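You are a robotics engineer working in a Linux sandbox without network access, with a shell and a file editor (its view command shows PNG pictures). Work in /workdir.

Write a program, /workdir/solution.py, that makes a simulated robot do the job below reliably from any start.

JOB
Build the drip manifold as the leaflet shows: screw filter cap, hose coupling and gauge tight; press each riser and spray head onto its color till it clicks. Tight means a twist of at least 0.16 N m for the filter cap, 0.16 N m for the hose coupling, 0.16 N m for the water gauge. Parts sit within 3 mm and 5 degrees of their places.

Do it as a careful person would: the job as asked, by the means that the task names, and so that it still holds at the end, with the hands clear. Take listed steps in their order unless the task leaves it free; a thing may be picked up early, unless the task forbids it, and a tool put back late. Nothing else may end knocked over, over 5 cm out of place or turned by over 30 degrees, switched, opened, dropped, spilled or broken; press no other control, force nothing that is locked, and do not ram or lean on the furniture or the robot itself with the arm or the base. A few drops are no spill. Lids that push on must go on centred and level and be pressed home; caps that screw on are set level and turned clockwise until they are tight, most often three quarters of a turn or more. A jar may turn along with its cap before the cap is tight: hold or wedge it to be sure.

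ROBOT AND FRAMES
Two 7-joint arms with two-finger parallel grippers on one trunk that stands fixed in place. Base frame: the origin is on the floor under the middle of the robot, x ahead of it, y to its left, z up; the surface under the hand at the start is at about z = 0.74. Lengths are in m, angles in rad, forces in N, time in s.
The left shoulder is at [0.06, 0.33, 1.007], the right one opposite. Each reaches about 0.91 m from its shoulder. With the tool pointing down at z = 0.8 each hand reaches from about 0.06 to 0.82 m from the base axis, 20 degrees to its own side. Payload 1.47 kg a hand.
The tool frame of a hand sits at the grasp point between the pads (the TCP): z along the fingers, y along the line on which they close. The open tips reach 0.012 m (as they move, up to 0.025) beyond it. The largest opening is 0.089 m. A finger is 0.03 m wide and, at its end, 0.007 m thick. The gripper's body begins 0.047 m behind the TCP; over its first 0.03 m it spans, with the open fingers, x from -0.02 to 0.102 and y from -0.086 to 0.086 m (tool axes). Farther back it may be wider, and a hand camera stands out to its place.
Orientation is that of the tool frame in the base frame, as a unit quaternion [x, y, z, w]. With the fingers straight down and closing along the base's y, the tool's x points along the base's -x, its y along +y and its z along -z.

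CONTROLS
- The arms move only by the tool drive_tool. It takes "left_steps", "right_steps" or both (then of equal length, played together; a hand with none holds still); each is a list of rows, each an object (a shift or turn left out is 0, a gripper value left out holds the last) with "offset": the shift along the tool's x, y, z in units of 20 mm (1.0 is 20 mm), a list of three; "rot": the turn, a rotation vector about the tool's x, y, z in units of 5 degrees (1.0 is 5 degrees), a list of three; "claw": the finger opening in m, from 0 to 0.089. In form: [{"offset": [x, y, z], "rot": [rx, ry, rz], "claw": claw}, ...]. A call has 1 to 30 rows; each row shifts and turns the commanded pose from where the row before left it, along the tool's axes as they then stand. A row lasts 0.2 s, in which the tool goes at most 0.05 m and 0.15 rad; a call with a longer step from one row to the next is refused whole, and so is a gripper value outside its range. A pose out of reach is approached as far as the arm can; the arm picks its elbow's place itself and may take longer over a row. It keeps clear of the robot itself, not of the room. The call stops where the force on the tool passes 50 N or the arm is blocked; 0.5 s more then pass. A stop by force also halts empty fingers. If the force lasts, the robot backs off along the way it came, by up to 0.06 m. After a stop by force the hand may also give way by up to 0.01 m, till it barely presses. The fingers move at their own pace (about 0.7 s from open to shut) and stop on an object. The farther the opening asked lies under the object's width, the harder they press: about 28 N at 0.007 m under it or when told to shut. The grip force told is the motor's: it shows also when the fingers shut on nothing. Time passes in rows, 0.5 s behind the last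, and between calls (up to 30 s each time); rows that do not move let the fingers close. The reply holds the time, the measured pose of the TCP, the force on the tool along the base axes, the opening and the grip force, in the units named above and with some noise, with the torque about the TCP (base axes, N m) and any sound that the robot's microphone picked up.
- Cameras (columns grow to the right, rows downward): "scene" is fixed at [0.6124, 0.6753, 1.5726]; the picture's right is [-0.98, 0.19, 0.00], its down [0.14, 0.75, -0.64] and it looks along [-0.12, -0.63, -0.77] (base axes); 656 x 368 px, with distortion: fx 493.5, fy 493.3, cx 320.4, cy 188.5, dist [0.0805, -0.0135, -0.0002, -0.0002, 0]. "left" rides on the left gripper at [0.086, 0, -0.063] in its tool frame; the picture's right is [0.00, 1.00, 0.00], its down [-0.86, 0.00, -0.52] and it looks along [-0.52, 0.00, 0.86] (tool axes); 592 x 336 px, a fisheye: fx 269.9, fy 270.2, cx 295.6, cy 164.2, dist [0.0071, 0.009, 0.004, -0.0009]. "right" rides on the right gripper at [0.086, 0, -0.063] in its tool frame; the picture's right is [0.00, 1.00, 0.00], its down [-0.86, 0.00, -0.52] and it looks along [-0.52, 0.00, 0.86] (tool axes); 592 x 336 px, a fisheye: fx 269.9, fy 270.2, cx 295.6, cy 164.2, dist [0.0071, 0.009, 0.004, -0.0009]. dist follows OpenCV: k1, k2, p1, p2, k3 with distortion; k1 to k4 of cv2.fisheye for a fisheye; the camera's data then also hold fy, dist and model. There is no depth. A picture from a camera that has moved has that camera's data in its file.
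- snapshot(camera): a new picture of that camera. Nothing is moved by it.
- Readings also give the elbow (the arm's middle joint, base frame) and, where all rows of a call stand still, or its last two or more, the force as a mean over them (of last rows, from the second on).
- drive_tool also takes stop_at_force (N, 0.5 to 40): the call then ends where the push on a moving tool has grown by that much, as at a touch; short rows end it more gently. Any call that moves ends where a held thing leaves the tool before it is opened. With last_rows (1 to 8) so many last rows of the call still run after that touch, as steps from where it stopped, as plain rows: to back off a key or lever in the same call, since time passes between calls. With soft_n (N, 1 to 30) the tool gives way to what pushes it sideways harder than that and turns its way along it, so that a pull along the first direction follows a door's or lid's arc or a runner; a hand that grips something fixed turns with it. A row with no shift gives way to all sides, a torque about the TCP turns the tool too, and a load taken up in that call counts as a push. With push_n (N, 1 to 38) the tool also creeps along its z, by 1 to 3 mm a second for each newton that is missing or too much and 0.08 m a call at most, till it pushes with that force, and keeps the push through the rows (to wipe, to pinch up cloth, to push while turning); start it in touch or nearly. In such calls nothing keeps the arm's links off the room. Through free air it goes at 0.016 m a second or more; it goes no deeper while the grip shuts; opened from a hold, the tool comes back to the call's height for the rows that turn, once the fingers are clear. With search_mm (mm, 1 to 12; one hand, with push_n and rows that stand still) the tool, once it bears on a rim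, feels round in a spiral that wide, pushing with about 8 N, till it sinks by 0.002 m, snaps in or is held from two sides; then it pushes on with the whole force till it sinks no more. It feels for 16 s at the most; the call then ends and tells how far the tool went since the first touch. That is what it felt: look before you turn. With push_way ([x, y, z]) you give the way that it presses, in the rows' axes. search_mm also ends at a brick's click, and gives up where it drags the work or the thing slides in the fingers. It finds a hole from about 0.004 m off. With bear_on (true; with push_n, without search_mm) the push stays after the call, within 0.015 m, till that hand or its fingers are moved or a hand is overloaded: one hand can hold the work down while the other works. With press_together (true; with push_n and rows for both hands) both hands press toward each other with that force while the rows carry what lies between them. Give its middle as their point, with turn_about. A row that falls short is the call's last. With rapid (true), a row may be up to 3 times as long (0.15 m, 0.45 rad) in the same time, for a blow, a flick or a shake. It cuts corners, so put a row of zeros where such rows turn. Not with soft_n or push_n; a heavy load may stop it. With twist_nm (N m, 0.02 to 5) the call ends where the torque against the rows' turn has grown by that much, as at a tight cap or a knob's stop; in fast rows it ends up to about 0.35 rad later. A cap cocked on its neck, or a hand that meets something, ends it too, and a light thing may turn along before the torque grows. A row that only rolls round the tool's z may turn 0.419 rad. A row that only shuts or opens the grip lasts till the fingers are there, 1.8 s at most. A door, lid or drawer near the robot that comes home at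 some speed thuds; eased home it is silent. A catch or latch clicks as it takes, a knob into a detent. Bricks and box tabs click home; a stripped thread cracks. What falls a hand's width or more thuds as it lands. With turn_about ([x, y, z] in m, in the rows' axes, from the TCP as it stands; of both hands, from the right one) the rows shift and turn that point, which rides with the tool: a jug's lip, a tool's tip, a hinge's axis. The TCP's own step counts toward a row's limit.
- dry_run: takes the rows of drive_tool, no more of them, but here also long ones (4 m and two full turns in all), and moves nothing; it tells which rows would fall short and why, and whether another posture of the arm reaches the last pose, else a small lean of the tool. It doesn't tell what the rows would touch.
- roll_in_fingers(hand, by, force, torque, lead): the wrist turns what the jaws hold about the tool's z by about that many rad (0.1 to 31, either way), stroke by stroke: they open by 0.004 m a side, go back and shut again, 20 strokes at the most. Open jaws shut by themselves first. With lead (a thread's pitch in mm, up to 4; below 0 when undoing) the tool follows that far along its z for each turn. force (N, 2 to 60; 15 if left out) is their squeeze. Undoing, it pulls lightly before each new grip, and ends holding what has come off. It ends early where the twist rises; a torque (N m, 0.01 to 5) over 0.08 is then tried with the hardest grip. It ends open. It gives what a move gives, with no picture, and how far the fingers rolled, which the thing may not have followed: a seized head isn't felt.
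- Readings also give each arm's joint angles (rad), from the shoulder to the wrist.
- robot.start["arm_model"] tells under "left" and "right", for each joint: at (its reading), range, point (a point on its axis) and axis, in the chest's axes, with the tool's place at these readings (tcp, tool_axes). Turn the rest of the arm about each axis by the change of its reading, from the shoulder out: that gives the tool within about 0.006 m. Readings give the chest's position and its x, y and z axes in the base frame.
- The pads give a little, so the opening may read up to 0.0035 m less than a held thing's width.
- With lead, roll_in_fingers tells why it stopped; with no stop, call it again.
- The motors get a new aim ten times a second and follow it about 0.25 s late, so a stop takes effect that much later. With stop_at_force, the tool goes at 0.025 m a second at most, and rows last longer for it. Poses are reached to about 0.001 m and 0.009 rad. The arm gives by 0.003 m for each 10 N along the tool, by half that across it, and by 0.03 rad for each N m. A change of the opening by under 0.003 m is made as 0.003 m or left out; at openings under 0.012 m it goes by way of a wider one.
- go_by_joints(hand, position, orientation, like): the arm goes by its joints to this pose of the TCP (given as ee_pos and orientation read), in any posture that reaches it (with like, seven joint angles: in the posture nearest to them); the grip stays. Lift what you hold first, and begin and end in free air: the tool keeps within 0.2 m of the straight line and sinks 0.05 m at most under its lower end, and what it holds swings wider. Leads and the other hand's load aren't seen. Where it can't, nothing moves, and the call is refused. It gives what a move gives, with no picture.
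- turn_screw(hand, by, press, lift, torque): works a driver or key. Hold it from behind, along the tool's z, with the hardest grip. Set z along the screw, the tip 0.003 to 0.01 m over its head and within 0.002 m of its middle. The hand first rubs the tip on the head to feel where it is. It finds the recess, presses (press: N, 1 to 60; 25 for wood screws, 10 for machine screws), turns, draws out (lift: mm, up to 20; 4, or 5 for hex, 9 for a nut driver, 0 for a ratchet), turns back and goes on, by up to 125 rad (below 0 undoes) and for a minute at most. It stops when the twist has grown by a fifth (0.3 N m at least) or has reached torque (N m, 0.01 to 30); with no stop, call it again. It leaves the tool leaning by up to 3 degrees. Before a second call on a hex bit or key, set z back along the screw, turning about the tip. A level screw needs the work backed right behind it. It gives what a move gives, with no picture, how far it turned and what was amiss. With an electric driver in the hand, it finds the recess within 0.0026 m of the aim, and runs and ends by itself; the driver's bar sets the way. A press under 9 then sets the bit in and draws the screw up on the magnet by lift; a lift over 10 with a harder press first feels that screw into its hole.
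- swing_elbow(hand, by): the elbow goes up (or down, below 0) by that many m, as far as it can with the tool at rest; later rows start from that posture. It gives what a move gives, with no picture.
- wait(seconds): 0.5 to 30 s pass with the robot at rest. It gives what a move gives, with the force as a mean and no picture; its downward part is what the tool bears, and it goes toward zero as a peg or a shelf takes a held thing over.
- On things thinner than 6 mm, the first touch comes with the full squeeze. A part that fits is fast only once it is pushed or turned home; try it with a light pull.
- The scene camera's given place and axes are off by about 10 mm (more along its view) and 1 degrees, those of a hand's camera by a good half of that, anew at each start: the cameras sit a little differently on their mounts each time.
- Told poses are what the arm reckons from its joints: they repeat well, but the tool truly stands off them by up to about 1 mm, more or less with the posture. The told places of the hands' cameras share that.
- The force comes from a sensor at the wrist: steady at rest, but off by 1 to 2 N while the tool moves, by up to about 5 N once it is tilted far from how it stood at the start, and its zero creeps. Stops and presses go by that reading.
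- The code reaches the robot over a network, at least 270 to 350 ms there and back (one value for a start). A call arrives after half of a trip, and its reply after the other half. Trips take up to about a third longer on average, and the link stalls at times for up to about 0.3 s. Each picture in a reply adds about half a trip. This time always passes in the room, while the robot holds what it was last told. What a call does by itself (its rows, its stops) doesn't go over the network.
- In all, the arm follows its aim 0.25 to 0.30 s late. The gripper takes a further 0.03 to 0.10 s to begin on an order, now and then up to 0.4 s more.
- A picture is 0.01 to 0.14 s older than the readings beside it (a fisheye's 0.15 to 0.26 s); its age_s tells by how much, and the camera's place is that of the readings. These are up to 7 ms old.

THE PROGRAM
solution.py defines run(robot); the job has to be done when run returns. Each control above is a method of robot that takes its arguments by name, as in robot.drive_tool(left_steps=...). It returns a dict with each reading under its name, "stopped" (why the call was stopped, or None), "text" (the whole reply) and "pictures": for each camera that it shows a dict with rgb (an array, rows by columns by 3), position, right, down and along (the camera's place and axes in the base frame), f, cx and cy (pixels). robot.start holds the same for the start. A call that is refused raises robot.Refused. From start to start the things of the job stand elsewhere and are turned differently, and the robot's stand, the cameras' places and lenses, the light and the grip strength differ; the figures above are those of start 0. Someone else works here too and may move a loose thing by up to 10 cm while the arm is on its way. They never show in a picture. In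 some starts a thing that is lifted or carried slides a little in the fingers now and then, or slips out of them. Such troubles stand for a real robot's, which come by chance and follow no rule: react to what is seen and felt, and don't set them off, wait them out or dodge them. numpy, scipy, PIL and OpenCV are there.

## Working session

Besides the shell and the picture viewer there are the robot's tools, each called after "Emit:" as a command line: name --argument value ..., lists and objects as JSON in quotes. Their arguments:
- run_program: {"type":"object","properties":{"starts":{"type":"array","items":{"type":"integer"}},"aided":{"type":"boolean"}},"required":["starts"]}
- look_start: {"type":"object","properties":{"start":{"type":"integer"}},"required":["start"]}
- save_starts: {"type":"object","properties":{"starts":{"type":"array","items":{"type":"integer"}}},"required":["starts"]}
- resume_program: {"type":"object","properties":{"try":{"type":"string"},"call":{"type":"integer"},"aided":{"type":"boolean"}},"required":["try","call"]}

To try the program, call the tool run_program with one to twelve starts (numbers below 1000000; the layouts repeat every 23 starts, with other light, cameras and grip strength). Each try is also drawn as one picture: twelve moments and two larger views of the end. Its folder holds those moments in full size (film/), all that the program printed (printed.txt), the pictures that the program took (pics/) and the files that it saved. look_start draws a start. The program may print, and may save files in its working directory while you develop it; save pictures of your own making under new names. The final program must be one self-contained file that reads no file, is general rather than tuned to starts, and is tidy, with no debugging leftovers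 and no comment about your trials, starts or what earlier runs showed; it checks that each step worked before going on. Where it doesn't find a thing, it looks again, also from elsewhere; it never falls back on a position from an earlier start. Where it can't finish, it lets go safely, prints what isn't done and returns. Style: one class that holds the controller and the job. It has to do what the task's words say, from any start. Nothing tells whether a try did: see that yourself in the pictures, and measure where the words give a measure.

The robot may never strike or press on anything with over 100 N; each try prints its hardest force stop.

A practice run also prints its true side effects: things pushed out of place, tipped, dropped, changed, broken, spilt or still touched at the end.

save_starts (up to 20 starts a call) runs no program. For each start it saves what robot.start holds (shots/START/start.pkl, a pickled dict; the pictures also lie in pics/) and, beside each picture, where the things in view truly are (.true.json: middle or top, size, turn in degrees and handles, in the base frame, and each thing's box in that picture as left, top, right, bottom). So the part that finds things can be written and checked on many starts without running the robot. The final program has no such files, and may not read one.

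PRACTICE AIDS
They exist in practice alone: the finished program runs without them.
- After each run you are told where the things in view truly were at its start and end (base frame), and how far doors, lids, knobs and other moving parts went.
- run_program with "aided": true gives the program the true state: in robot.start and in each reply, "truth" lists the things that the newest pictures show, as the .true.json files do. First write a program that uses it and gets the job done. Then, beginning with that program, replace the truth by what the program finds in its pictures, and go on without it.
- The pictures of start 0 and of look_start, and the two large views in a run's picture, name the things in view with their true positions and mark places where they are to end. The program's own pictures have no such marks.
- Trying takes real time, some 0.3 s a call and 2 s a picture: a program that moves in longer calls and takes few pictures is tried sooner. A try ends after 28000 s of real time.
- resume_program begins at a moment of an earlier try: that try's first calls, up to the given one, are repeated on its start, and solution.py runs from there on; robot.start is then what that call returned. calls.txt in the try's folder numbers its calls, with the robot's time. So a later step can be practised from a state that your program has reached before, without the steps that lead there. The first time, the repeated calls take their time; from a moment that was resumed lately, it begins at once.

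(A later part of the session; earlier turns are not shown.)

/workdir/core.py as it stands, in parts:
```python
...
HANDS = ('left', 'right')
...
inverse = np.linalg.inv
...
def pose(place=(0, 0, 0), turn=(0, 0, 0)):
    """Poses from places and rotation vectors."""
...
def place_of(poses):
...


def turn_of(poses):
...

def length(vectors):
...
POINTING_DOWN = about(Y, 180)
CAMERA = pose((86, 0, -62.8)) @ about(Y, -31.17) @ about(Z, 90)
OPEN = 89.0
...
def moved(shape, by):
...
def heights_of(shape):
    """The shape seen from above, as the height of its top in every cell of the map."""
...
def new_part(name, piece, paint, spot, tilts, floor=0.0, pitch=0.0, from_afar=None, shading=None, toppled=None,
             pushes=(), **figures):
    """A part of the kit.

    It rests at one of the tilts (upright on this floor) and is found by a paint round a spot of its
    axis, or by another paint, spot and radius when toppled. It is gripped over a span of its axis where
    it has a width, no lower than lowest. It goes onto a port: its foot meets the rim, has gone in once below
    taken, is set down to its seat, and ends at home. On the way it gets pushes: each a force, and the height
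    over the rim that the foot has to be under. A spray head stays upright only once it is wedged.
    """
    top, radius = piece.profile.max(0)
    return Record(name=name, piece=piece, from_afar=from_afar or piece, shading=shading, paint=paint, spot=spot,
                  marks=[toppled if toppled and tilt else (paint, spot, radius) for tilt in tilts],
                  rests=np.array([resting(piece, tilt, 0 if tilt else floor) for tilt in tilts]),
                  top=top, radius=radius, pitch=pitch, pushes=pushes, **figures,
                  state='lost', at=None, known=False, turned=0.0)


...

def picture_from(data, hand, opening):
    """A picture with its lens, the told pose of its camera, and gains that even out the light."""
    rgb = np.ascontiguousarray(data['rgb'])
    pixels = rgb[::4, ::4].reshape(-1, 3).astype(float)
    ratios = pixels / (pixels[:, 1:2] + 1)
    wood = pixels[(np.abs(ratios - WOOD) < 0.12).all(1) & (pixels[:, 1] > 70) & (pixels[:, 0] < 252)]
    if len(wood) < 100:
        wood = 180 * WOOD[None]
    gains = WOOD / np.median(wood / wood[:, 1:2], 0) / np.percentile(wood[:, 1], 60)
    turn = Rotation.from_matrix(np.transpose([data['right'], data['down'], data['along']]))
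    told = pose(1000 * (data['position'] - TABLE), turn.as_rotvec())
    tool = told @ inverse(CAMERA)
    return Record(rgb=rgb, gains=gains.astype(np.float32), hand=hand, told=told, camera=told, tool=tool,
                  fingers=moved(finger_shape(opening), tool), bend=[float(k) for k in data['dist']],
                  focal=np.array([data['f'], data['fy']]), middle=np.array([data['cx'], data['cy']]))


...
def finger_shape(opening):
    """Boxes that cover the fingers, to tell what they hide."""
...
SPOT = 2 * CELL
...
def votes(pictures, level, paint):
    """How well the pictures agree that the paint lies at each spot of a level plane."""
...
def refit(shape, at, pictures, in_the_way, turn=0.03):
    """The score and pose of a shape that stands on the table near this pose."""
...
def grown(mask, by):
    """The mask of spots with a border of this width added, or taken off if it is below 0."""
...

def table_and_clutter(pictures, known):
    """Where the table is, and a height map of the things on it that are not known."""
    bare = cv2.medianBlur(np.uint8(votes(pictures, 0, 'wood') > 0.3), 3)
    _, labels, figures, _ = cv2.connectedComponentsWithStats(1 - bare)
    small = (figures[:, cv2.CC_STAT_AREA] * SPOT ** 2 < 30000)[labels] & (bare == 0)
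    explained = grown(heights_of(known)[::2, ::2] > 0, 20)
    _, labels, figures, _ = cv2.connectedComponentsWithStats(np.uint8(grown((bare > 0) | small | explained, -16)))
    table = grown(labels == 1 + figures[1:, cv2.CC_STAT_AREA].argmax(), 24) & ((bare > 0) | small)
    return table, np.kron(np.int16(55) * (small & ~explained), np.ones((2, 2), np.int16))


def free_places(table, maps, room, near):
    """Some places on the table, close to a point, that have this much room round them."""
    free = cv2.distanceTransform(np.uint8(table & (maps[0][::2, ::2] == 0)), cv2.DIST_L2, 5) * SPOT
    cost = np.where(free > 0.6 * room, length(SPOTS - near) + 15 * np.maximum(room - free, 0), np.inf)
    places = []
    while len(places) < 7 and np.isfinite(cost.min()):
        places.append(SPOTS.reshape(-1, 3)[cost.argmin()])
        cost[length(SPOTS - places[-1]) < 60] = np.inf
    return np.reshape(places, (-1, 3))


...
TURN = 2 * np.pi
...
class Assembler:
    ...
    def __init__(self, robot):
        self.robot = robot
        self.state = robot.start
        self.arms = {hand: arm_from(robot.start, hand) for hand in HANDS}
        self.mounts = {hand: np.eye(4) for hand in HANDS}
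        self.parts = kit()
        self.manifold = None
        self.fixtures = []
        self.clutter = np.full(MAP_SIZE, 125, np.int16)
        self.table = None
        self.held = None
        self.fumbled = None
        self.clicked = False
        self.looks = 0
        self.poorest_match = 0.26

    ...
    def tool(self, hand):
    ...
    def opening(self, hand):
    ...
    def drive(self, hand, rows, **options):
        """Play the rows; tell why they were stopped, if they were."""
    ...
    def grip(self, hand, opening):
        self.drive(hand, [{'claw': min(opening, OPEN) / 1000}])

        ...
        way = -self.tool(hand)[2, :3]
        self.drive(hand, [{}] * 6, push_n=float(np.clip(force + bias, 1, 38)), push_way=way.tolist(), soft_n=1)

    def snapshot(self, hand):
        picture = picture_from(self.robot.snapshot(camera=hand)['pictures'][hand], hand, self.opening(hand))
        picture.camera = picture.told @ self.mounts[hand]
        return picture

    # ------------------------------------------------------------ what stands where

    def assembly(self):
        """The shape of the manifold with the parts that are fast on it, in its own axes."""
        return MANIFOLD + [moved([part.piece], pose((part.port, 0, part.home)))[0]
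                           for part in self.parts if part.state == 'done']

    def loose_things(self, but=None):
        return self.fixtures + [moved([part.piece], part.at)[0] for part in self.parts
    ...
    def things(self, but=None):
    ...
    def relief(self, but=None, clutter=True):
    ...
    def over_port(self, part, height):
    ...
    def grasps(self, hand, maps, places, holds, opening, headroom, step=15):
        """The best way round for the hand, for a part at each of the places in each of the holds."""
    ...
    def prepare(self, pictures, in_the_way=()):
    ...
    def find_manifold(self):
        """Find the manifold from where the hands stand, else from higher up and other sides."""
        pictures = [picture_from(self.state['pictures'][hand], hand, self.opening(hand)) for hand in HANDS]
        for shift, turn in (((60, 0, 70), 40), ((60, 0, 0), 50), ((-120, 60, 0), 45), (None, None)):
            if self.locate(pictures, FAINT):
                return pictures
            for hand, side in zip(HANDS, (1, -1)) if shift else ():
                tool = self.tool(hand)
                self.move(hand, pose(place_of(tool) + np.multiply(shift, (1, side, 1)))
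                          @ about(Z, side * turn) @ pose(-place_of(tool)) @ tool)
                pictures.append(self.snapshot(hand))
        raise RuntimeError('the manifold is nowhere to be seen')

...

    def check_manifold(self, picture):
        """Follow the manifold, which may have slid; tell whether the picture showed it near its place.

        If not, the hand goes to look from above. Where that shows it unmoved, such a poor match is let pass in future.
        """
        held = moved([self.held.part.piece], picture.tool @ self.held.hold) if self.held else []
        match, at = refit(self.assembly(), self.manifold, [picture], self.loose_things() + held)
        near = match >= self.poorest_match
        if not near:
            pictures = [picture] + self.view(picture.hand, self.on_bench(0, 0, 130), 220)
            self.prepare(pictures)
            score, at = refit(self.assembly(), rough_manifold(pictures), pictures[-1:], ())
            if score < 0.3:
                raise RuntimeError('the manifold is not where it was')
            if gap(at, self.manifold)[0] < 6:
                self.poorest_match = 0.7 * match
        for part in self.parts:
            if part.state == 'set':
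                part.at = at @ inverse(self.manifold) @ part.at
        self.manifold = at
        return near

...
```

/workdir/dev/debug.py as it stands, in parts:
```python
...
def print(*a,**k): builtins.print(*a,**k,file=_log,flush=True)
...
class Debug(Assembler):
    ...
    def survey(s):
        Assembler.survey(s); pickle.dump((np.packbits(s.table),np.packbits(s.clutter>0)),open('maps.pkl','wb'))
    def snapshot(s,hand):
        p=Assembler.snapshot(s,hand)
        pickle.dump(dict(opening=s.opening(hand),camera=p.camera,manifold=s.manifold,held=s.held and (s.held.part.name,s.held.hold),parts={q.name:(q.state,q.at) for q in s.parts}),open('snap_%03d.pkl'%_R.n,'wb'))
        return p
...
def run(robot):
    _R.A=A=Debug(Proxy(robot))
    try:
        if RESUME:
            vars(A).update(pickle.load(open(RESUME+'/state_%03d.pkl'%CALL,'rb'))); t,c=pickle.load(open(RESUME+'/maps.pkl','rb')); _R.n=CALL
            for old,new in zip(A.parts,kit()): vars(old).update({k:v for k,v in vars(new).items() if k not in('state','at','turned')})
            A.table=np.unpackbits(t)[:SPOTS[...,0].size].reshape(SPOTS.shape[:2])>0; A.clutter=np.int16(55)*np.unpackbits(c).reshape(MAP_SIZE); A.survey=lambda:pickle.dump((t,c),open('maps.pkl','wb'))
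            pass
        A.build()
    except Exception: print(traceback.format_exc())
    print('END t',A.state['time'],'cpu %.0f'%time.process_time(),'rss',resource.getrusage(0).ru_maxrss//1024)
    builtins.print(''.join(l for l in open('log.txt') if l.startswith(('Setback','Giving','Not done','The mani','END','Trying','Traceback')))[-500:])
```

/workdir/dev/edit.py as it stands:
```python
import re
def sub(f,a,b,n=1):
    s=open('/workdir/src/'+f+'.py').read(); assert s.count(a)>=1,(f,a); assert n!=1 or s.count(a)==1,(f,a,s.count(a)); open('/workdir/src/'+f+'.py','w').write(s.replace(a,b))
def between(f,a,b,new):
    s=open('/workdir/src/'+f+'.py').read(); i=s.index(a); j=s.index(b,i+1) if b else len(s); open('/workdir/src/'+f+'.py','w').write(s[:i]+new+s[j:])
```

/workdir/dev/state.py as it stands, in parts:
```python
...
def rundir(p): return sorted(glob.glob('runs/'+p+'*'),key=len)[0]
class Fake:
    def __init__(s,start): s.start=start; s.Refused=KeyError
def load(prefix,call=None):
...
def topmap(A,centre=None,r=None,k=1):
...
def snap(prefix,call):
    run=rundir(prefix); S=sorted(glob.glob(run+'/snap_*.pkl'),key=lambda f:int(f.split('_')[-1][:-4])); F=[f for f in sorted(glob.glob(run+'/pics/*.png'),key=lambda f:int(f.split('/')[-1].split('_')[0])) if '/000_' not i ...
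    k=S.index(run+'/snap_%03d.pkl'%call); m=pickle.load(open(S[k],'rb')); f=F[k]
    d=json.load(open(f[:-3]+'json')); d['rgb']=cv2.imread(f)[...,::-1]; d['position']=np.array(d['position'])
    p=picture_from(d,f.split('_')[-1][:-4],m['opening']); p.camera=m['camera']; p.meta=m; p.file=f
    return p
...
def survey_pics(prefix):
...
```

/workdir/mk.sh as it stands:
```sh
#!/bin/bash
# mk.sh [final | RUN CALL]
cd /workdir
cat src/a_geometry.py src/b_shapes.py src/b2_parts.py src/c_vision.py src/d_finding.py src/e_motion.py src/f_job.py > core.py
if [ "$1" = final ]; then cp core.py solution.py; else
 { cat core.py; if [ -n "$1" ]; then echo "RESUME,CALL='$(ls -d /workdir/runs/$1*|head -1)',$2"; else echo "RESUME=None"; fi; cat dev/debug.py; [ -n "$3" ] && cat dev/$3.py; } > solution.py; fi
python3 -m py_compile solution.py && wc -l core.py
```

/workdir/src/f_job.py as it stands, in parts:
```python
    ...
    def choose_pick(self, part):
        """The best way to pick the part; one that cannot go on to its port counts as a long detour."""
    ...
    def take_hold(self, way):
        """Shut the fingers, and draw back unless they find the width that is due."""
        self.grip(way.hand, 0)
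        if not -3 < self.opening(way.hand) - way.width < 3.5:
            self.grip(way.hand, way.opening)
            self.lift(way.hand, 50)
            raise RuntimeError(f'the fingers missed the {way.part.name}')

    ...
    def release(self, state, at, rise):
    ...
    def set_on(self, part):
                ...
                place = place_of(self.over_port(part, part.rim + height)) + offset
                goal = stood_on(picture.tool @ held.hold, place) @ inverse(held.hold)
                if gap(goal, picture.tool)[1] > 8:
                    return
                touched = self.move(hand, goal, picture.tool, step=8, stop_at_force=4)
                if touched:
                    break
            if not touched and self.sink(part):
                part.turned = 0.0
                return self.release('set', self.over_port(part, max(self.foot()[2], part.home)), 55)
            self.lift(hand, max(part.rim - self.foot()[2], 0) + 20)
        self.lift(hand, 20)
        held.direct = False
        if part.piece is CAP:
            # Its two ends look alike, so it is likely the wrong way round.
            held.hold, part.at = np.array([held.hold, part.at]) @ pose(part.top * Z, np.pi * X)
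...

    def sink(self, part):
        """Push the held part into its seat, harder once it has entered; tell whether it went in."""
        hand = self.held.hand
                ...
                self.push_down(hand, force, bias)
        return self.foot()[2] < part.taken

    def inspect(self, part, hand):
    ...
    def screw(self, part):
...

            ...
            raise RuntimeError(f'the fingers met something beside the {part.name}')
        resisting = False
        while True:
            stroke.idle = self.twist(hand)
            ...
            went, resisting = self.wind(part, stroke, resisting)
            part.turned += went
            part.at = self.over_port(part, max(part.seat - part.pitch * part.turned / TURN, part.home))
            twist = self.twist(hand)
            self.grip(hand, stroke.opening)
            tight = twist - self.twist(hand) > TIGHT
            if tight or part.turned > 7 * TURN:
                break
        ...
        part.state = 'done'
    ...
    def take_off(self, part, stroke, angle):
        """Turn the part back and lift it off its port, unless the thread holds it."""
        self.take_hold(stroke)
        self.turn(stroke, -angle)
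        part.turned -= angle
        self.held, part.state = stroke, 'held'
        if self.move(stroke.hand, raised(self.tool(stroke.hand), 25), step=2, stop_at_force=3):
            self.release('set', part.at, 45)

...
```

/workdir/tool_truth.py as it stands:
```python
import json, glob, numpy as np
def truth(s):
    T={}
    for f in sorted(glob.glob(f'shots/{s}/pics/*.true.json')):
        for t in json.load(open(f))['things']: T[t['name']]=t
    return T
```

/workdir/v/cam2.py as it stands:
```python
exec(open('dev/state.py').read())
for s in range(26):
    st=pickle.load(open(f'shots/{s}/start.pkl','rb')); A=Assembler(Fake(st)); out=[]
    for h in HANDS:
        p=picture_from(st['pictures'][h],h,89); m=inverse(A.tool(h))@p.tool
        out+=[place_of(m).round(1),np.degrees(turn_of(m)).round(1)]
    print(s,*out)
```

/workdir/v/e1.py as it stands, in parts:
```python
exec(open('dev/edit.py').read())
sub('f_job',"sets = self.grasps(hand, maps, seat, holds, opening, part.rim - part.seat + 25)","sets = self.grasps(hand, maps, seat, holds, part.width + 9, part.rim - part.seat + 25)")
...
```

View /workdir/v/a.png

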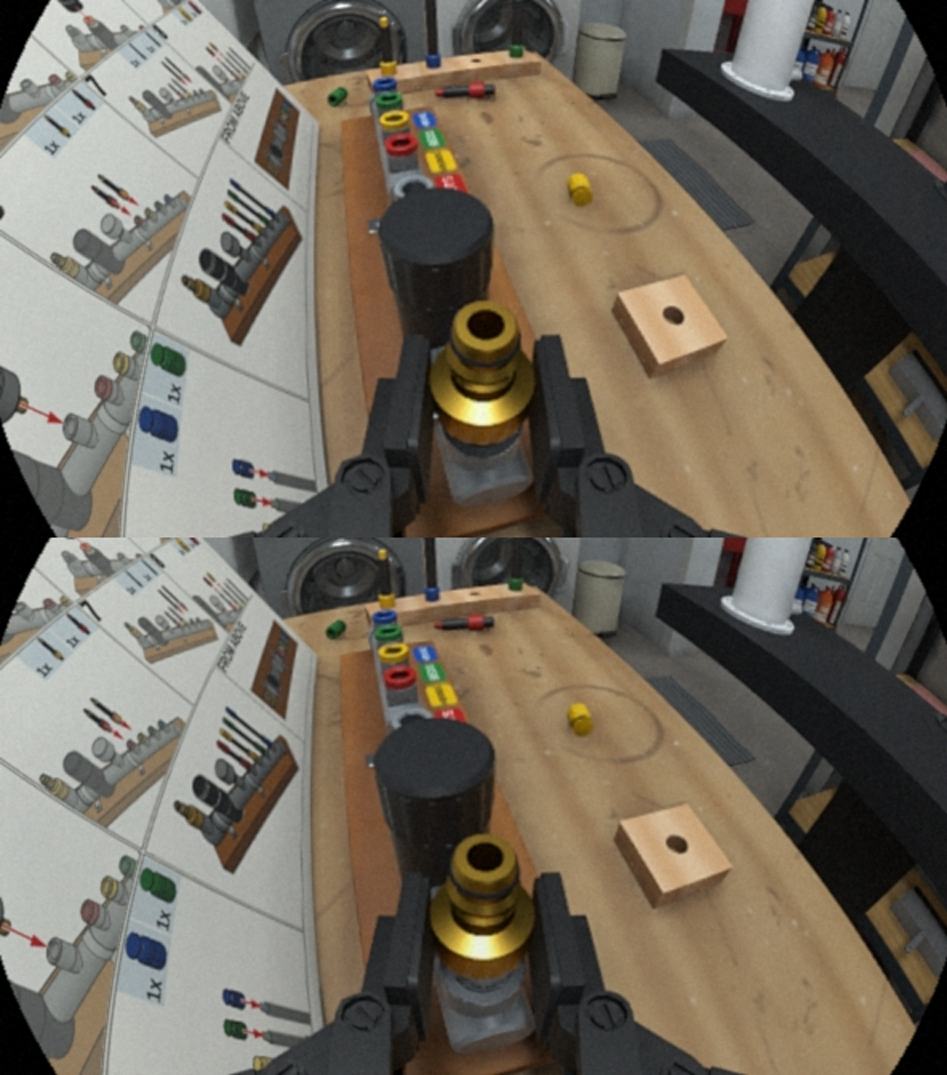

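Emit:
resume_program --try "033_start30" --call 154 --aided true

```text
start 30: the program ran to its end; ended at 293 s after 3 calls; force stops 0; side effects: wj dr coupling is still touched; picture: runs/038_start30/film.png
truly, at the start (base frame, m): drip manifold middle [0.632, -0.085, 0.78], turned -90.0 degrees; filter screen middle [0.533, 0.187, 0.763], turned 167.0 degrees; filter cap middle [0.436, -0.076, 0.754], turned -110.0 degrees; hose coupling middle [0.469, 0.145, 0.753], turned -40.0 degrees; water gauge middle [0.496, 0.262, 0.759], turned -163.0 degrees; red riser middle [0.542, -0.311, 0.748], turned -86.0 degrees; red spray head middle [0.67, 0.155, 0.748], turned -35.0 degrees; yellow riser middle [0.619, -0.367, 0.787], turned -84.0 degrees; yellow spray head middle [0.503, -0.11, 0.748], turned 75.0 degrees; green riser middle [0.458, -0.382, 0.795], turned -84.0 degrees; green spray head middle [0.682, -0.349, 0.748], turned -121.0 degrees; blue riser middle [0.566, -0.372, 0.802], turned -84.0 degrees; blue spray head middle [0.789, -0.332, 0.748], turned 67.0 degrees; gauge block middle [0.505, 0.02, 0.748], turned -90.0 degrees; riser block middle [0.539, -0.374, 0.749], turned -84.0 degrees; thumb nut middle [0.49, 0.363, 0.747], turned -90.0 degrees
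truly, at the end (base frame, m): drip manifold middle [0.632, -0.085, 0.78], turned -90.0 degrees; filter cap middle [0.632, 0.0, 0.824], turned -49.0 degrees; hose coupling middle [0.632, 0.067, 0.838], turned 75.0 degrees; red riser middle [0.542, -0.311, 0.748], turned -86.0 degrees; yellow riser middle [0.619, -0.367, 0.787], turned -84.0 degrees; yellow spray head middle [0.503, -0.11, 0.748], turned 75.0 degrees; green riser middle [0.458, -0.382, 0.795], turned -84.0 degrees; green spray head middle [0.682, -0.349, 0.748], turned -121.0 degrees; blue riser middle [0.566, -0.372, 0.802], turned -84.0 degrees; blue spray head middle [0.789, -0.332, 0.748], turned 67.0 degrees; gauge block middle [0.505, 0.02, 0.748], turned -90.0 degrees; manifold leaflet middle [0.799, -0.085, 0.873], turned -90.0 degrees; riser block middle [0.539, -0.374, 0.749], turned -84.0 degrees
left drip manifold [0.632, -0.085, 0.78] -90.0 0
left hose coupling [0.632, 0.067, 0.838] 75.0 1
right drip manifold [0.632, -0.085, 0.78] -90.0 0
right hose coupling [0.632, 0.067, 0.838] 75.0 1
scene drip manifold [0.632, -0.085, 0.78] -90.0 0
scene hose coupling [0.632, 0.067, 0.838] 75.0 1
```

```bash
cd /workdir && cat > v/manmove.py <<'E'
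import glob,re,numpy as np
for r in sorted(glob.glob('runs/0[23]*/log.txt')):
    last=None; stage=''; out=[]
    for l in open(r):
        if l.startswith('=='): stage=l[3:].split(' call')[0]
        m=re.match(r'(\d+) snapshot \w+ TRUE man \[\s*(\S+)\s+(\S+?)\s*\] (\S+)',l)
        if m:
            p=np.array([float(x) for x in m.groups()[1:]])
            if last is not None and (np.hypot(*(p-last[1])[:2])>3.5): out.append('%d-%s %s -> %s: %s'%(last[0],m[1],last[2],stage,p-last[1]))
            last=(int(m[1]),p,stage)
    if out: print(r[5:-8],*out,sep='\n    ')
E
./py v/manmove.py | head -80
```

```text
025_start12
    89-93 filter cap held -> filter cap held: [1. 5. 1.]
    93-102 filter cap held -> filter cap set: [-5. -1. -2.]
031_start27
    166-175 yellow spray head loose -> yellow spray head loose: [ 0. -4.  0.]
031_start32
    524-532 red spray head loose -> red spray head loose: [13. -2. -3.]
    532-535 red spray head loose -> red spray head loose: [-4. -5. -1.]
    586-595 red spray head loose -> red spray head loose: [-3. -2. -1.]
031_start37
    493-495 red spray head loose -> red spray head loose: [ 0. -4.  0.]
    495-498 red spray head loose -> red spray head loose: [  0. -22.   0.]
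    515-524 red spray head loose -> red spray head loose: [ -1. -16.   0.]
031_start82
    123-126 yellow spray head loose -> yellow spray head loose: [ 0. -5.  0.]
033_start26
    85-89 filter cap held -> filter cap held: [-2.  3.  0.]
    89-93 filter cap held -> filter cap held: [2. 4. 0.]
    93-97 filter cap held -> filter cap held: [ 3. -3.  0.]
    105-109 filter cap held -> filter cap held: [2. 6. 0.]
    109-123 filter cap held -> filter cap loose: [ 2. -7.  0.]
    281-285 hose coupling held -> hose coupling held: [3. 2. 1.]
    285-289 hose coupling held -> hose coupling held: [-5.  4. -2.]
    297-306 hose coupling held -> hose coupling set: [-5.  1. -2.]
033_start30
    153-162 hose coupling held -> hose coupling set: [0. 6. 0.]
```

```bash
cd /workdir && ./py v/cam2.py; cat v/cam.py; ./py v/cam.py | tail -30
```

```text
0 [ 0.4 -0.4  0.3] [-0.   0.1 -0.1] [ 0.3 -0.7  0.4] [ 0.1  0.1 -0.1]
1 [-0.2  0.2  0.7] [ 0. -0.  0.] [0.5 0.8 0.3] [ 0.1 -0.  -0. ]
2 [ 0.4 -0.4  0.2] [-0.1 -0.   0.1] [-0.3 -0.7  0.1] [-0.  -0.   0.1]
3 [0.4 0.4 0.6] [-0.   0.  -0.1] [0.6 0.3 0.1] [-0.1  0.1 -0. ]
4 [-0.2  0.3  0.3] [ 0.   0.  -0.1] [0.4 0.3 0. ] [ 0.  0. -0.]
5 [0.5 0.1 0.1] [-0.1 -0.1  0. ] [ 0.1 -0.6  0. ] [-0.1 -0.   0. ]
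6 [0.  0.5 0.4] [ 0.  0. -0.] [0.7 0.3 0.1] [ 0.   0.1 -0.1]
7 [-0.1  0.3  0.6] [-0.1  0.1 -0.1] [0.7 0.9 0.2] [-0.  0. -0.]
8 [ 0.9 -0.   0.3] [ 0.1  0.  -0. ] [ 0.3 -0.5  0. ] [0.2 0.  0. ]
9 [ 0.4 -0.2  0.4] [ 0.1  0.  -0. ] [ 0.2 -0.6  0.1] [ 0.1  0.  -0.1]
10 [0.1 0.5 0.9] [-0.1  0.   0.1] [0.7 0.3 0.2] [-0.1  0.1  0.1]
11 [-0.5  0.2  0.5] [ 0.  -0.1  0.1] [-0.1  0.8 -0.2] [ 0.1 -0.1  0. ]
12 [3.7 0.4 2.6] [-0.1 -0.  -0. ] [0.7 0.1 0.1] [-0.  -0.   0.1]
13 [-0.5 -0.1  0.4] [-0.  -0.1  0.1] [-0.1  0.3 -0.1] [-0.  -0.   0.1]
14 [-0.  0.  0.] [-0.1  0.1  0. ] [0.1 0.6 0.2] [-0.1  0.   0.1]
15 [ 0.4 -0.3  0.3] [0.1 0.1 0. ] [ 0.6 -0.4  0.1] [-0.   0.1  0.1]
16 [ 0.5 -0.6  0.5] [ 0.   0.1 -0. ] [-0.5 -0.   0.1] [ 0.1  0.1 -0. ]
17 [0.  0.2 0.3] [0. 0. 0.] [0.3 0.3 0.1] [-0. -0.  0.]
18 [-0.1 -0.   0.2] [0.1 0.  0. ] [0.2 0.6 0.2] [ 0.1  0.1 -0. ]
19 [-0.  -0.7  0.4] [-0.   0.1  0.1] [-0.7  0.3  0. ] [ 0.   0.  -0.1]
20 [ 0.8 -0.5  0.6] [ 0.1  0.1 -0. ] [-0.2 -1.   0.2] [0.2 0.  0. ]
21 [-0.  -0.   0.6] [ 0.  -0.   0.1] [0.9 0.4 0.1] [ 0.  -0.   0.1]
22 [ 0.  -0.3 -0.1] [ 0.1 -0.   0.1] [-0.5  0.4 -0.2] [ 0.1 -0.  -0. ]
23 [0.9 0.2 0.5] [-0.1  0.   0.1] [ 0.3 -0.7  0.2] [-0.2  0.   0. ]
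24 [ 0.2 -0.3  0.5] [ 0. -0. -0.] [-0.1  0.4  0.1] [ 0.1 -0.   0. ]
25 [ 0.2 -0.4  0. ] [-0.  0. -0.] [-0.4 -0.2 -0.2] [ 0.1  0.  -0. ]
exec(open('dev/state.py').read())
import re
for run in sorted(glob.glob('runs/0[23][0-9]*')):
    run=run[5:]; out={}
    for h in HANDS:
        f=sorted(glob.glob(rundir(run)+'/pics/*_%s.json'%h))
    L=open(rundir(run)+'/log.txt').read().split('\n'); last={}; D={'l':[],'r':[]}
    S=sorted(int(f.split('_')[-1][:-4]) for f in glob.glob(rundir(run)+'/snap_*.pkl'))
    F=[f for f in sorted(glob.glob(rundir(run)+'/pics/*.json'),key=lambda f:int(f.split('/')[-1].split('_')[0])) if '/000_' not in f and 'scene' not in f and 'true' not in f]
    for l in L:
        m=re.match(r'(\d+) ([lr]) \d+ .*? t [\d.]+ \[([^\]]*)\]',l)
        if m: last[m[2]]=np.array(m[3].split(),float)
        m=re.match(r'(\d+) snapshot (l|r)',l)
        if m and m[2] in last:
            d=json.load(open(F[S.index(int(m[1]))])); cam=np.eye(4); cam[:3,:3]=np.array([d['right'],d['down'],d['along']]).T; cam[:3,3]=1000*(np.array(d['position'])-TABLE)
            t=cam@inverse(CAMERA); D[m[2]].append([int(m[1]),*(t[:3,:3].T@(last[m[2]]-place_of(t)))])
    v={h:np.median(np.array(v)[:,1:],0) for h,v in D.items() if v}; b={h:x for h,x in v.items() if length(x-[-.3,.1,-.25])>.8}; b and print(run,b)
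    
024_start52 {'l': array([-1.04, -0.45,  0.01])}
025_start12 {'l': array([-3.37,  0.04, -2.26])}
026_start12 {'l': array([ -4.91,   0.52, -11.34]), 'r': array([-1.63,  0.17, 14.74])}
030_start27 {'r': array([0.3 , 0.59, 0.19])}
031_start37 {'r': array([ 0.26, -0.65,  0.31])}
031_start38 {'r': array([-0.63, -0.26,  0.47])}
031_start82 {'r': array([ 0.2 , -0.47,  0.05])}
032_start32 {'l': array([ 0.05,  0.78, 23.47]), 'r': array([-3.37, -0.22, 19.54])}
033_start26 {'l': array([ 1.19,  0.05, -2.91])}
033_start30 {'r': array([-2.21, -0.45, -1.12])}
033_start45 {'r': array([ 4.48, -0.19, -6.9 ])}Traceback (most recent call last):
  File "/workdir/v/cam.py", line 7, in <module>
    L=open(rundir(run)+'/log.txt').read().split('\n'); last={}; D={'l':[],'r':[]}
      ~~~~^^^^^^^^^^^^^^^^^^^^^^^^
FileNotFoundError: [Errno 2] No such file or directory: 'runs/034_start30/log.txt'
```

```bash
cd /workdir && rm -rf src_ctx10 && cp -r src src_ctx10 && cat > v/foot.py <<'E'
import glob,re,numpy as np,collections
D=collections.defaultdict(list)
for r in sorted(glob.glob('runs/03[013]*/log.txt')):
    last=None; name=None
    for l in open(r):
        if l.startswith('=='):
            st=l[3:].split(' call')[0]
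            if last is not None and st.endswith(' set'): D[name.split()[-1]].append((np.hypot(*last[:2]),last[2],r[5:-8]))
            last=None; name=st.rsplit(' ',1)[0]
        m=re.match(r'\s+foot \[([^\]]*)\]',l)
        if m: last=np.array(m[1].split(),float)
for k,v in D.items():
    a=np.array([x[:2] for x in v]); print(k,len(v),'lateral',np.percentile(a[:,0],[50,90,97]).round(1),[(round(x[0],1),x[2]) for x in sorted(v)[-3:]],'z',np.percentile(a[:,1],[0,5,50,95,100]).round(1))
E
./py v/foot.py
cat > v/cam3.py <<'E'
exec(open('dev/state.py').read())
for run in ('033_start45','033_start26','033_start30','025_start12'):
    for h in HANDS:
        d=json.load(open(rundir(run)+'/pics/000_%s.json'%h)); R=np.array([d['right'],d['down'],d['along']]).T
        print(run,h,np.degrees(Rotation.from_matrix((POINTING_DOWN@CAMERA)[:3,:3].T@R).as_rotvec()))
E
./py v/cam3.py
```

```text
screen 21 lateral [0.7 1.1 1.1] [(np.float64(1.1), '030_start31'), (np.float64(1.1), '033_start42'), (np.float64(1.2), '030_start82')] z [-33.9 -33.8 -33.5 -32.8 -31. ]
cap 21 lateral [0.8 1.3 1.4] [(np.float64(1.3), '033_start49'), (np.float64(1.3), '030_start31'), (np.float64(1.5), '033_start60')] z [-1.8 -1.6 -1.3 -1.  -0.9]
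coupling 23 lateral [0.7 2.  4.9] [(np.float64(2.1), '030_start41'), (np.float64(4.9), '033_start48'), (np.float64(4.9), '033_start26')] z [-3.1 -2.7 -1.5 -0.3 -0.2]
gauge 21 lateral [0.9 1.3 1.8] [(np.float64(1.3), '033_start42'), (np.float64(1.8), '030_start33'), (np.float64(1.8), '030_start37')] z [-4.3 -4.2 -3.8 -3.6 -3.2]
riser 93 lateral [1.  1.6 1.8] [(np.float64(1.9), '033_start30'), (np.float64(2.2), '033_start60'), (np.float64(6.5), '033_start45')] z [-31.1 -11.6 -10.3  -9.   -8.6]
head 81 lateral [1.  2.  2.3] [(np.float64(2.4), '030_start33'), (np.float64(2.4), '033_start42'), (np.float64(3.6), '033_start30')] z [-10.1  -8.8  -3.9  -2.2  -1.4]
033_start45 left [-0.05  0.12 -0.07]
033_start45 right [-0.01  0.08 -0.07]
033_start26 left [ 0.05  0.08 -0.03]
033_start26 right [0.12 0.1  0.07]
033_start30 left [-0.09  0.06 -0.11]
033_start30 right [-0.01 -0.03 -0.12]
025_start12 left [-0.01  0.02 -0.14]
025_start12 right [-0.03  0.04 -0.05]
```

```bash
cd /workdir && cat > v/e.py <<'E'
exec(open('dev/edit.py').read())
# 1: told mount
sub('c_vision','''def picture_from(data, hand, opening):''','''def picture_from(data, hand):''')
sub('c_vision','''    tool = told @ inverse(CAMERA)
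    return Record(rgb=rgb, gains=gains.astype(np.float32), hand=hand, told=told, camera=told, tool=tool,
                  fingers=moved(finger_shape(opening), tool), bend=[float(k) for k in data['dist']],
''','''    return Record(rgb=rgb, gains=gains.astype(np.float32), hand=hand, told=told, bend=[float(k) for k in data['dist']],
''')
sub('e_motion','''        self.mounts = {hand: np.eye(4) for hand in HANDS}
''','''        self.told_mounts = {hand: [] for hand in HANDS}
        self.mounts = {hand: np.eye(4) for hand in HANDS}
''')
between('e_motion','    def snapshot(self, hand):','    # ------------------------------------------------------------ what stands where','''    def picture_in(self, reply, hand):
        """The hand's picture, with the tool's pose as the camera's place tells it, which is steadier than a reading."""
        picture = picture_from(reply['pictures'][hand], hand)
        offset = inverse(self.tool(hand) @ CAMERA) @ picture.told
        self.told_mounts[hand].append([place_of(offset), turn_of(offset)])
        picture.tool = picture.told @ inverse(CAMERA @ pose(*np.median(self.told_mounts[hand], 0)))
        picture.camera = picture.told @ self.mounts[hand]
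        picture.fingers = moved(finger_shape(self.opening(hand)), picture.tool)
        return picture

    def snapshot(self, hand):
        return self.picture_in(self.robot.snapshot(camera=hand), hand)

''')
sub('e_motion',"[picture_from(self.state['pictures'][hand], hand, self.opening(hand)) for hand in HANDS]","[self.picture_in(self.state, hand) for hand in HANDS]")
# 2: grip stopped, sink check
sub('e_motion',"        self.drive(hand, [{'claw': min(opening, OPEN) / 1000}])","        return self.drive(hand, [{'claw': min(opening, OPEN) / 1000}])")
sub('f_job','''        self.grip(way.hand, 0)
        if not -3 < self.opening(way.hand) - way.width < 3.5:''','''        if self.grip(way.hand, 0) or not -3 < self.opening(way.hand) - way.width < 3.5:''')
sub('e_motion','''    def check_manifold(self, picture):''','''    def manifold_in(self, picture):
        """The score and pose of the manifold near the place where it was."""
        held = moved([self.held.part.piece], picture.tool @ self.held.hold) if self.held else []
        return refit(self.assembly(), self.manifold, [picture], self.loose_things() + held)

    def check_manifold(self, picture):''')
sub('e_motion','''        held = moved([self.held.part.piece], picture.tool @ self.held.hold) if self.held else []
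        match, at = refit(self.assembly(), self.manifold, [picture], self.loose_things() + held)
        near =''','''        match, at = self.manifold_in(picture)
        near =''')
sub('f_job','''"""Push the held part into its seat, harder once it has entered; tell whether it went in."""''','''"""Push the held part into its seat, harder once it has entered; tell whether it went in and not beside it."""''')
sub('f_job','''        return self.foot()[2] < part.taken
''','''        match, manifold = self.manifold_in(self.snapshot(hand))
        foot = place_of(inverse(manifold) @ pose(self.foot())) - part.port * X
        astray = length(foot[:2]) > 4 and match > self.poorest_match and not self.clicked
        return part.home - 6 < foot[2] < part.taken and not astray
''')
# 4: height instead of turns
sub('f_job','''                part.turned = 0.0
''','')
sub('b2_parts',"state='lost', at=None, known=False, turned=0.0)","state='lost', at=None, known=False)")
sub('f_job','''        resisting = False
        while True:''','''        foot, turns, resisting = min(part.at[2, 3], part.seat), 0.0, False
        while True:''')
sub('f_job','''            part.turned += went
            part.at = self.over_port(part, max(part.seat - part.pitch * part.turned / TURN, part.home))
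''','''            turns += went / TURN
            part.at = self.over_port(part, max(foot - part.pitch * turns, part.home))
''')
sub('f_job','if tight or part.turned > 7 * TURN:','if tight or turns > 7:')
sub('f_job','''        """Turn the part back and lift it off its port, unless the thread holds it."""''','''        """Turn the part back and lift it off its port; if the thread holds it, it is well on its way down."""''')
sub('f_job','''        part.turned -= angle
''','')
sub('f_job',"self.release('set', part.at, 45)","self.release('set', self.over_port(part, part.home + 2), 45)")
# 3: clutter
between('d_finding','def table_and_clutter(','def free_places(','''def table_and_clutter(pictures, known):
    """Where the table is, and a height map of the things on it that are not known.

    Things with shiny sides mirror the wood; they are told by their bright tops.
    """
    bare = cv2.medianBlur(np.uint8(votes(pictures, 0, 'wood') > 0.3), 3)
    _, labels, figures, _ = cv2.connectedComponentsWithStats(1 - bare)
    small = (figures[:, cv2.CC_STAT_AREA] * SPOT ** 2 < 30000)[labels] & (bare == 0)
    explained = grown(heights_of(known)[::2, ::2] > 0, 20)
    _, labels, figures, _ = cv2.connectedComponentsWithStats(np.uint8(grown((bare > 0) | small | explained, -16)))
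    table = grown(labels == 1 + figures[1:, cv2.CC_STAT_AREA].argmax(), 24) & ((bare > 0) | small)
    shiny = grown(grown(grown((votes(pictures, 52, 'white') > 0.5) & table & ~explained, 8), -20), 16)
    return table, np.kron(np.int16(55) * (small & ~explained | shiny), np.ones((2, 2), np.int16))


''')
E
python3 v/e.py && python3 - <<'E'
s=open('/workdir/dev/state.py').read()
s=s.replace("class Fake:","""_pf=picture_from
def picture_from(d,hand,opening=None,tool=None):
    p=_pf(d,hand)
    if opening is not None:
        p.tool=p.told@inverse(CAMERA) if tool is None else tool; p.camera=p.told; p.fingers=moved(finger_shape(opening),p.tool)
    return p
class Fake:""")
s=s.replace("m['opening']); p.camera","m['opening'],m.get('tool')); p.camera")
open('/workdir/dev/state.py','w').write(s)
s=open('/workdir/dev/debug.py').read()
s=s.replace("dict(opening=s.opening(hand),camera","dict(opening=s.opening(hand),tool=p.tool,camera")
s=s.replace("not in('state','at','turned')","not in('state','at','known')")
s=s.replace("Assembler.survey(s); pickle","Assembler.survey(s); print('      told mounts',*(np.median(v,0)*[[1],[57.3]] for v in s.told_mounts.values())); pickle")
open('/workdir/dev/debug.py','w').write(s)
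E
./mk.sh && cat > v/t.py <<'E'
exec(open('dev/state.py').read())
A=load('033_start30',148); part=A.P['hose coupling']; s=snap('033_start30',153)
A.manifold=load('033_start30',157).manifold; A.held.hold=s.meta['held'][1]
f='runs/037_start30/pics/187_left.png'; d=json.load(open(f[:-3]+'json')); d['rgb']=cv2.imread(f)[...,::-1]; d['position']=np.array(d['position'])
p=picture_from(d,'left',30); p.camera=p.told@A.mounts['left']
m,at=A.manifold_in(p); print(m,place_of(at),place_of(inverse(at)@p.tool@A.held.hold)-part.port*X)
E
./py v/t.py
```

```text
1774 core.py
0.552501219194445 [632.31 -77.85  -0.01] [ 6.44 -1.45 70.12]
```

```bash
cd /workdir && cat > v/t.py <<'E'
exec(open('dev/state.py').read())
import sys
ims=[]
for run in sorted(glob.glob('runs/033*'))+sorted(glob.glob('runs/030*'))[:4]:
    run=run[5:]
    A,P=survey_pics(run); A.prepare(P,A.things())
    old=A.clutter; out=[]
    new=table_and_clutter(P,A.things())[1]
    for p in A.parts[:2]: p.state='done'
    for c in (old,new):
        A.clutter=c; part=A.P['hose coupling']; w=A.choose_pick(part); maps=A.relief(part)
        on=A.grasps(w.hand,maps,A.over_port(part,part.seat)[None],w.hold[None],39,27)
        out+=[w.hand,round(np.degrees(np.arctan2(w.hold[0,2],-w.hold[2,2]))),w.direct,on.cost.round(1)[0,0],'|']
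    print(run,*out,flush=True)
    ims.append(topmap(A)[100:420:,20:680][::1,::1])
ims=[cv2.resize(i,None,fx=.6,fy=.6,interpolation=cv2.INTER_AREA) for i in ims]
cv2.imwrite('v/a.png',np.vstack([np.hstack(ims[k:k+3]) for k in range(0,15,3)]))
E
time ./py v/t.py
```

```text
033_start26 left 75 True 0.4 | left 75 True 0.4 |
033_start28 left 75 True 0.6 | left 75 True 0.6 |
033_start30 left 75 True 0.5 | left 75 True 0.5 |
033_start40 left 90 True 0.6 | left 85 True 2.2 |
033_start42 left 75 True 0.5 | left 75 True 0.5 |
033_start43 left 90 True 0.5 | left 80 True 1.1 |
033_start44 left 75 True 0.6 | left 75 True 0.6 |
033_start45 left 75 True 0.6 | left 75 True 0.7 |
033_start48 left 90 True 0.5 | left 75 True 0.5 |
033_start49 left 75 True 0.5 | left 75 True 0.5 |
033_start60 left 75 True 0.5 | left 75 True 0.5 |Traceback (most recent call last):
  File "/workdir/v/t.py", line 6, in <module>
    A,P=survey_pics(run); A.prepare(P,A.things())
        ~~~~~~~~~~~^^^^^
  File "<string>", line 51, in survey_pics
ValueError: min() iterable argument is empty

real	0m12.531s
user	0m16.424s
sys	0m0.558s
```

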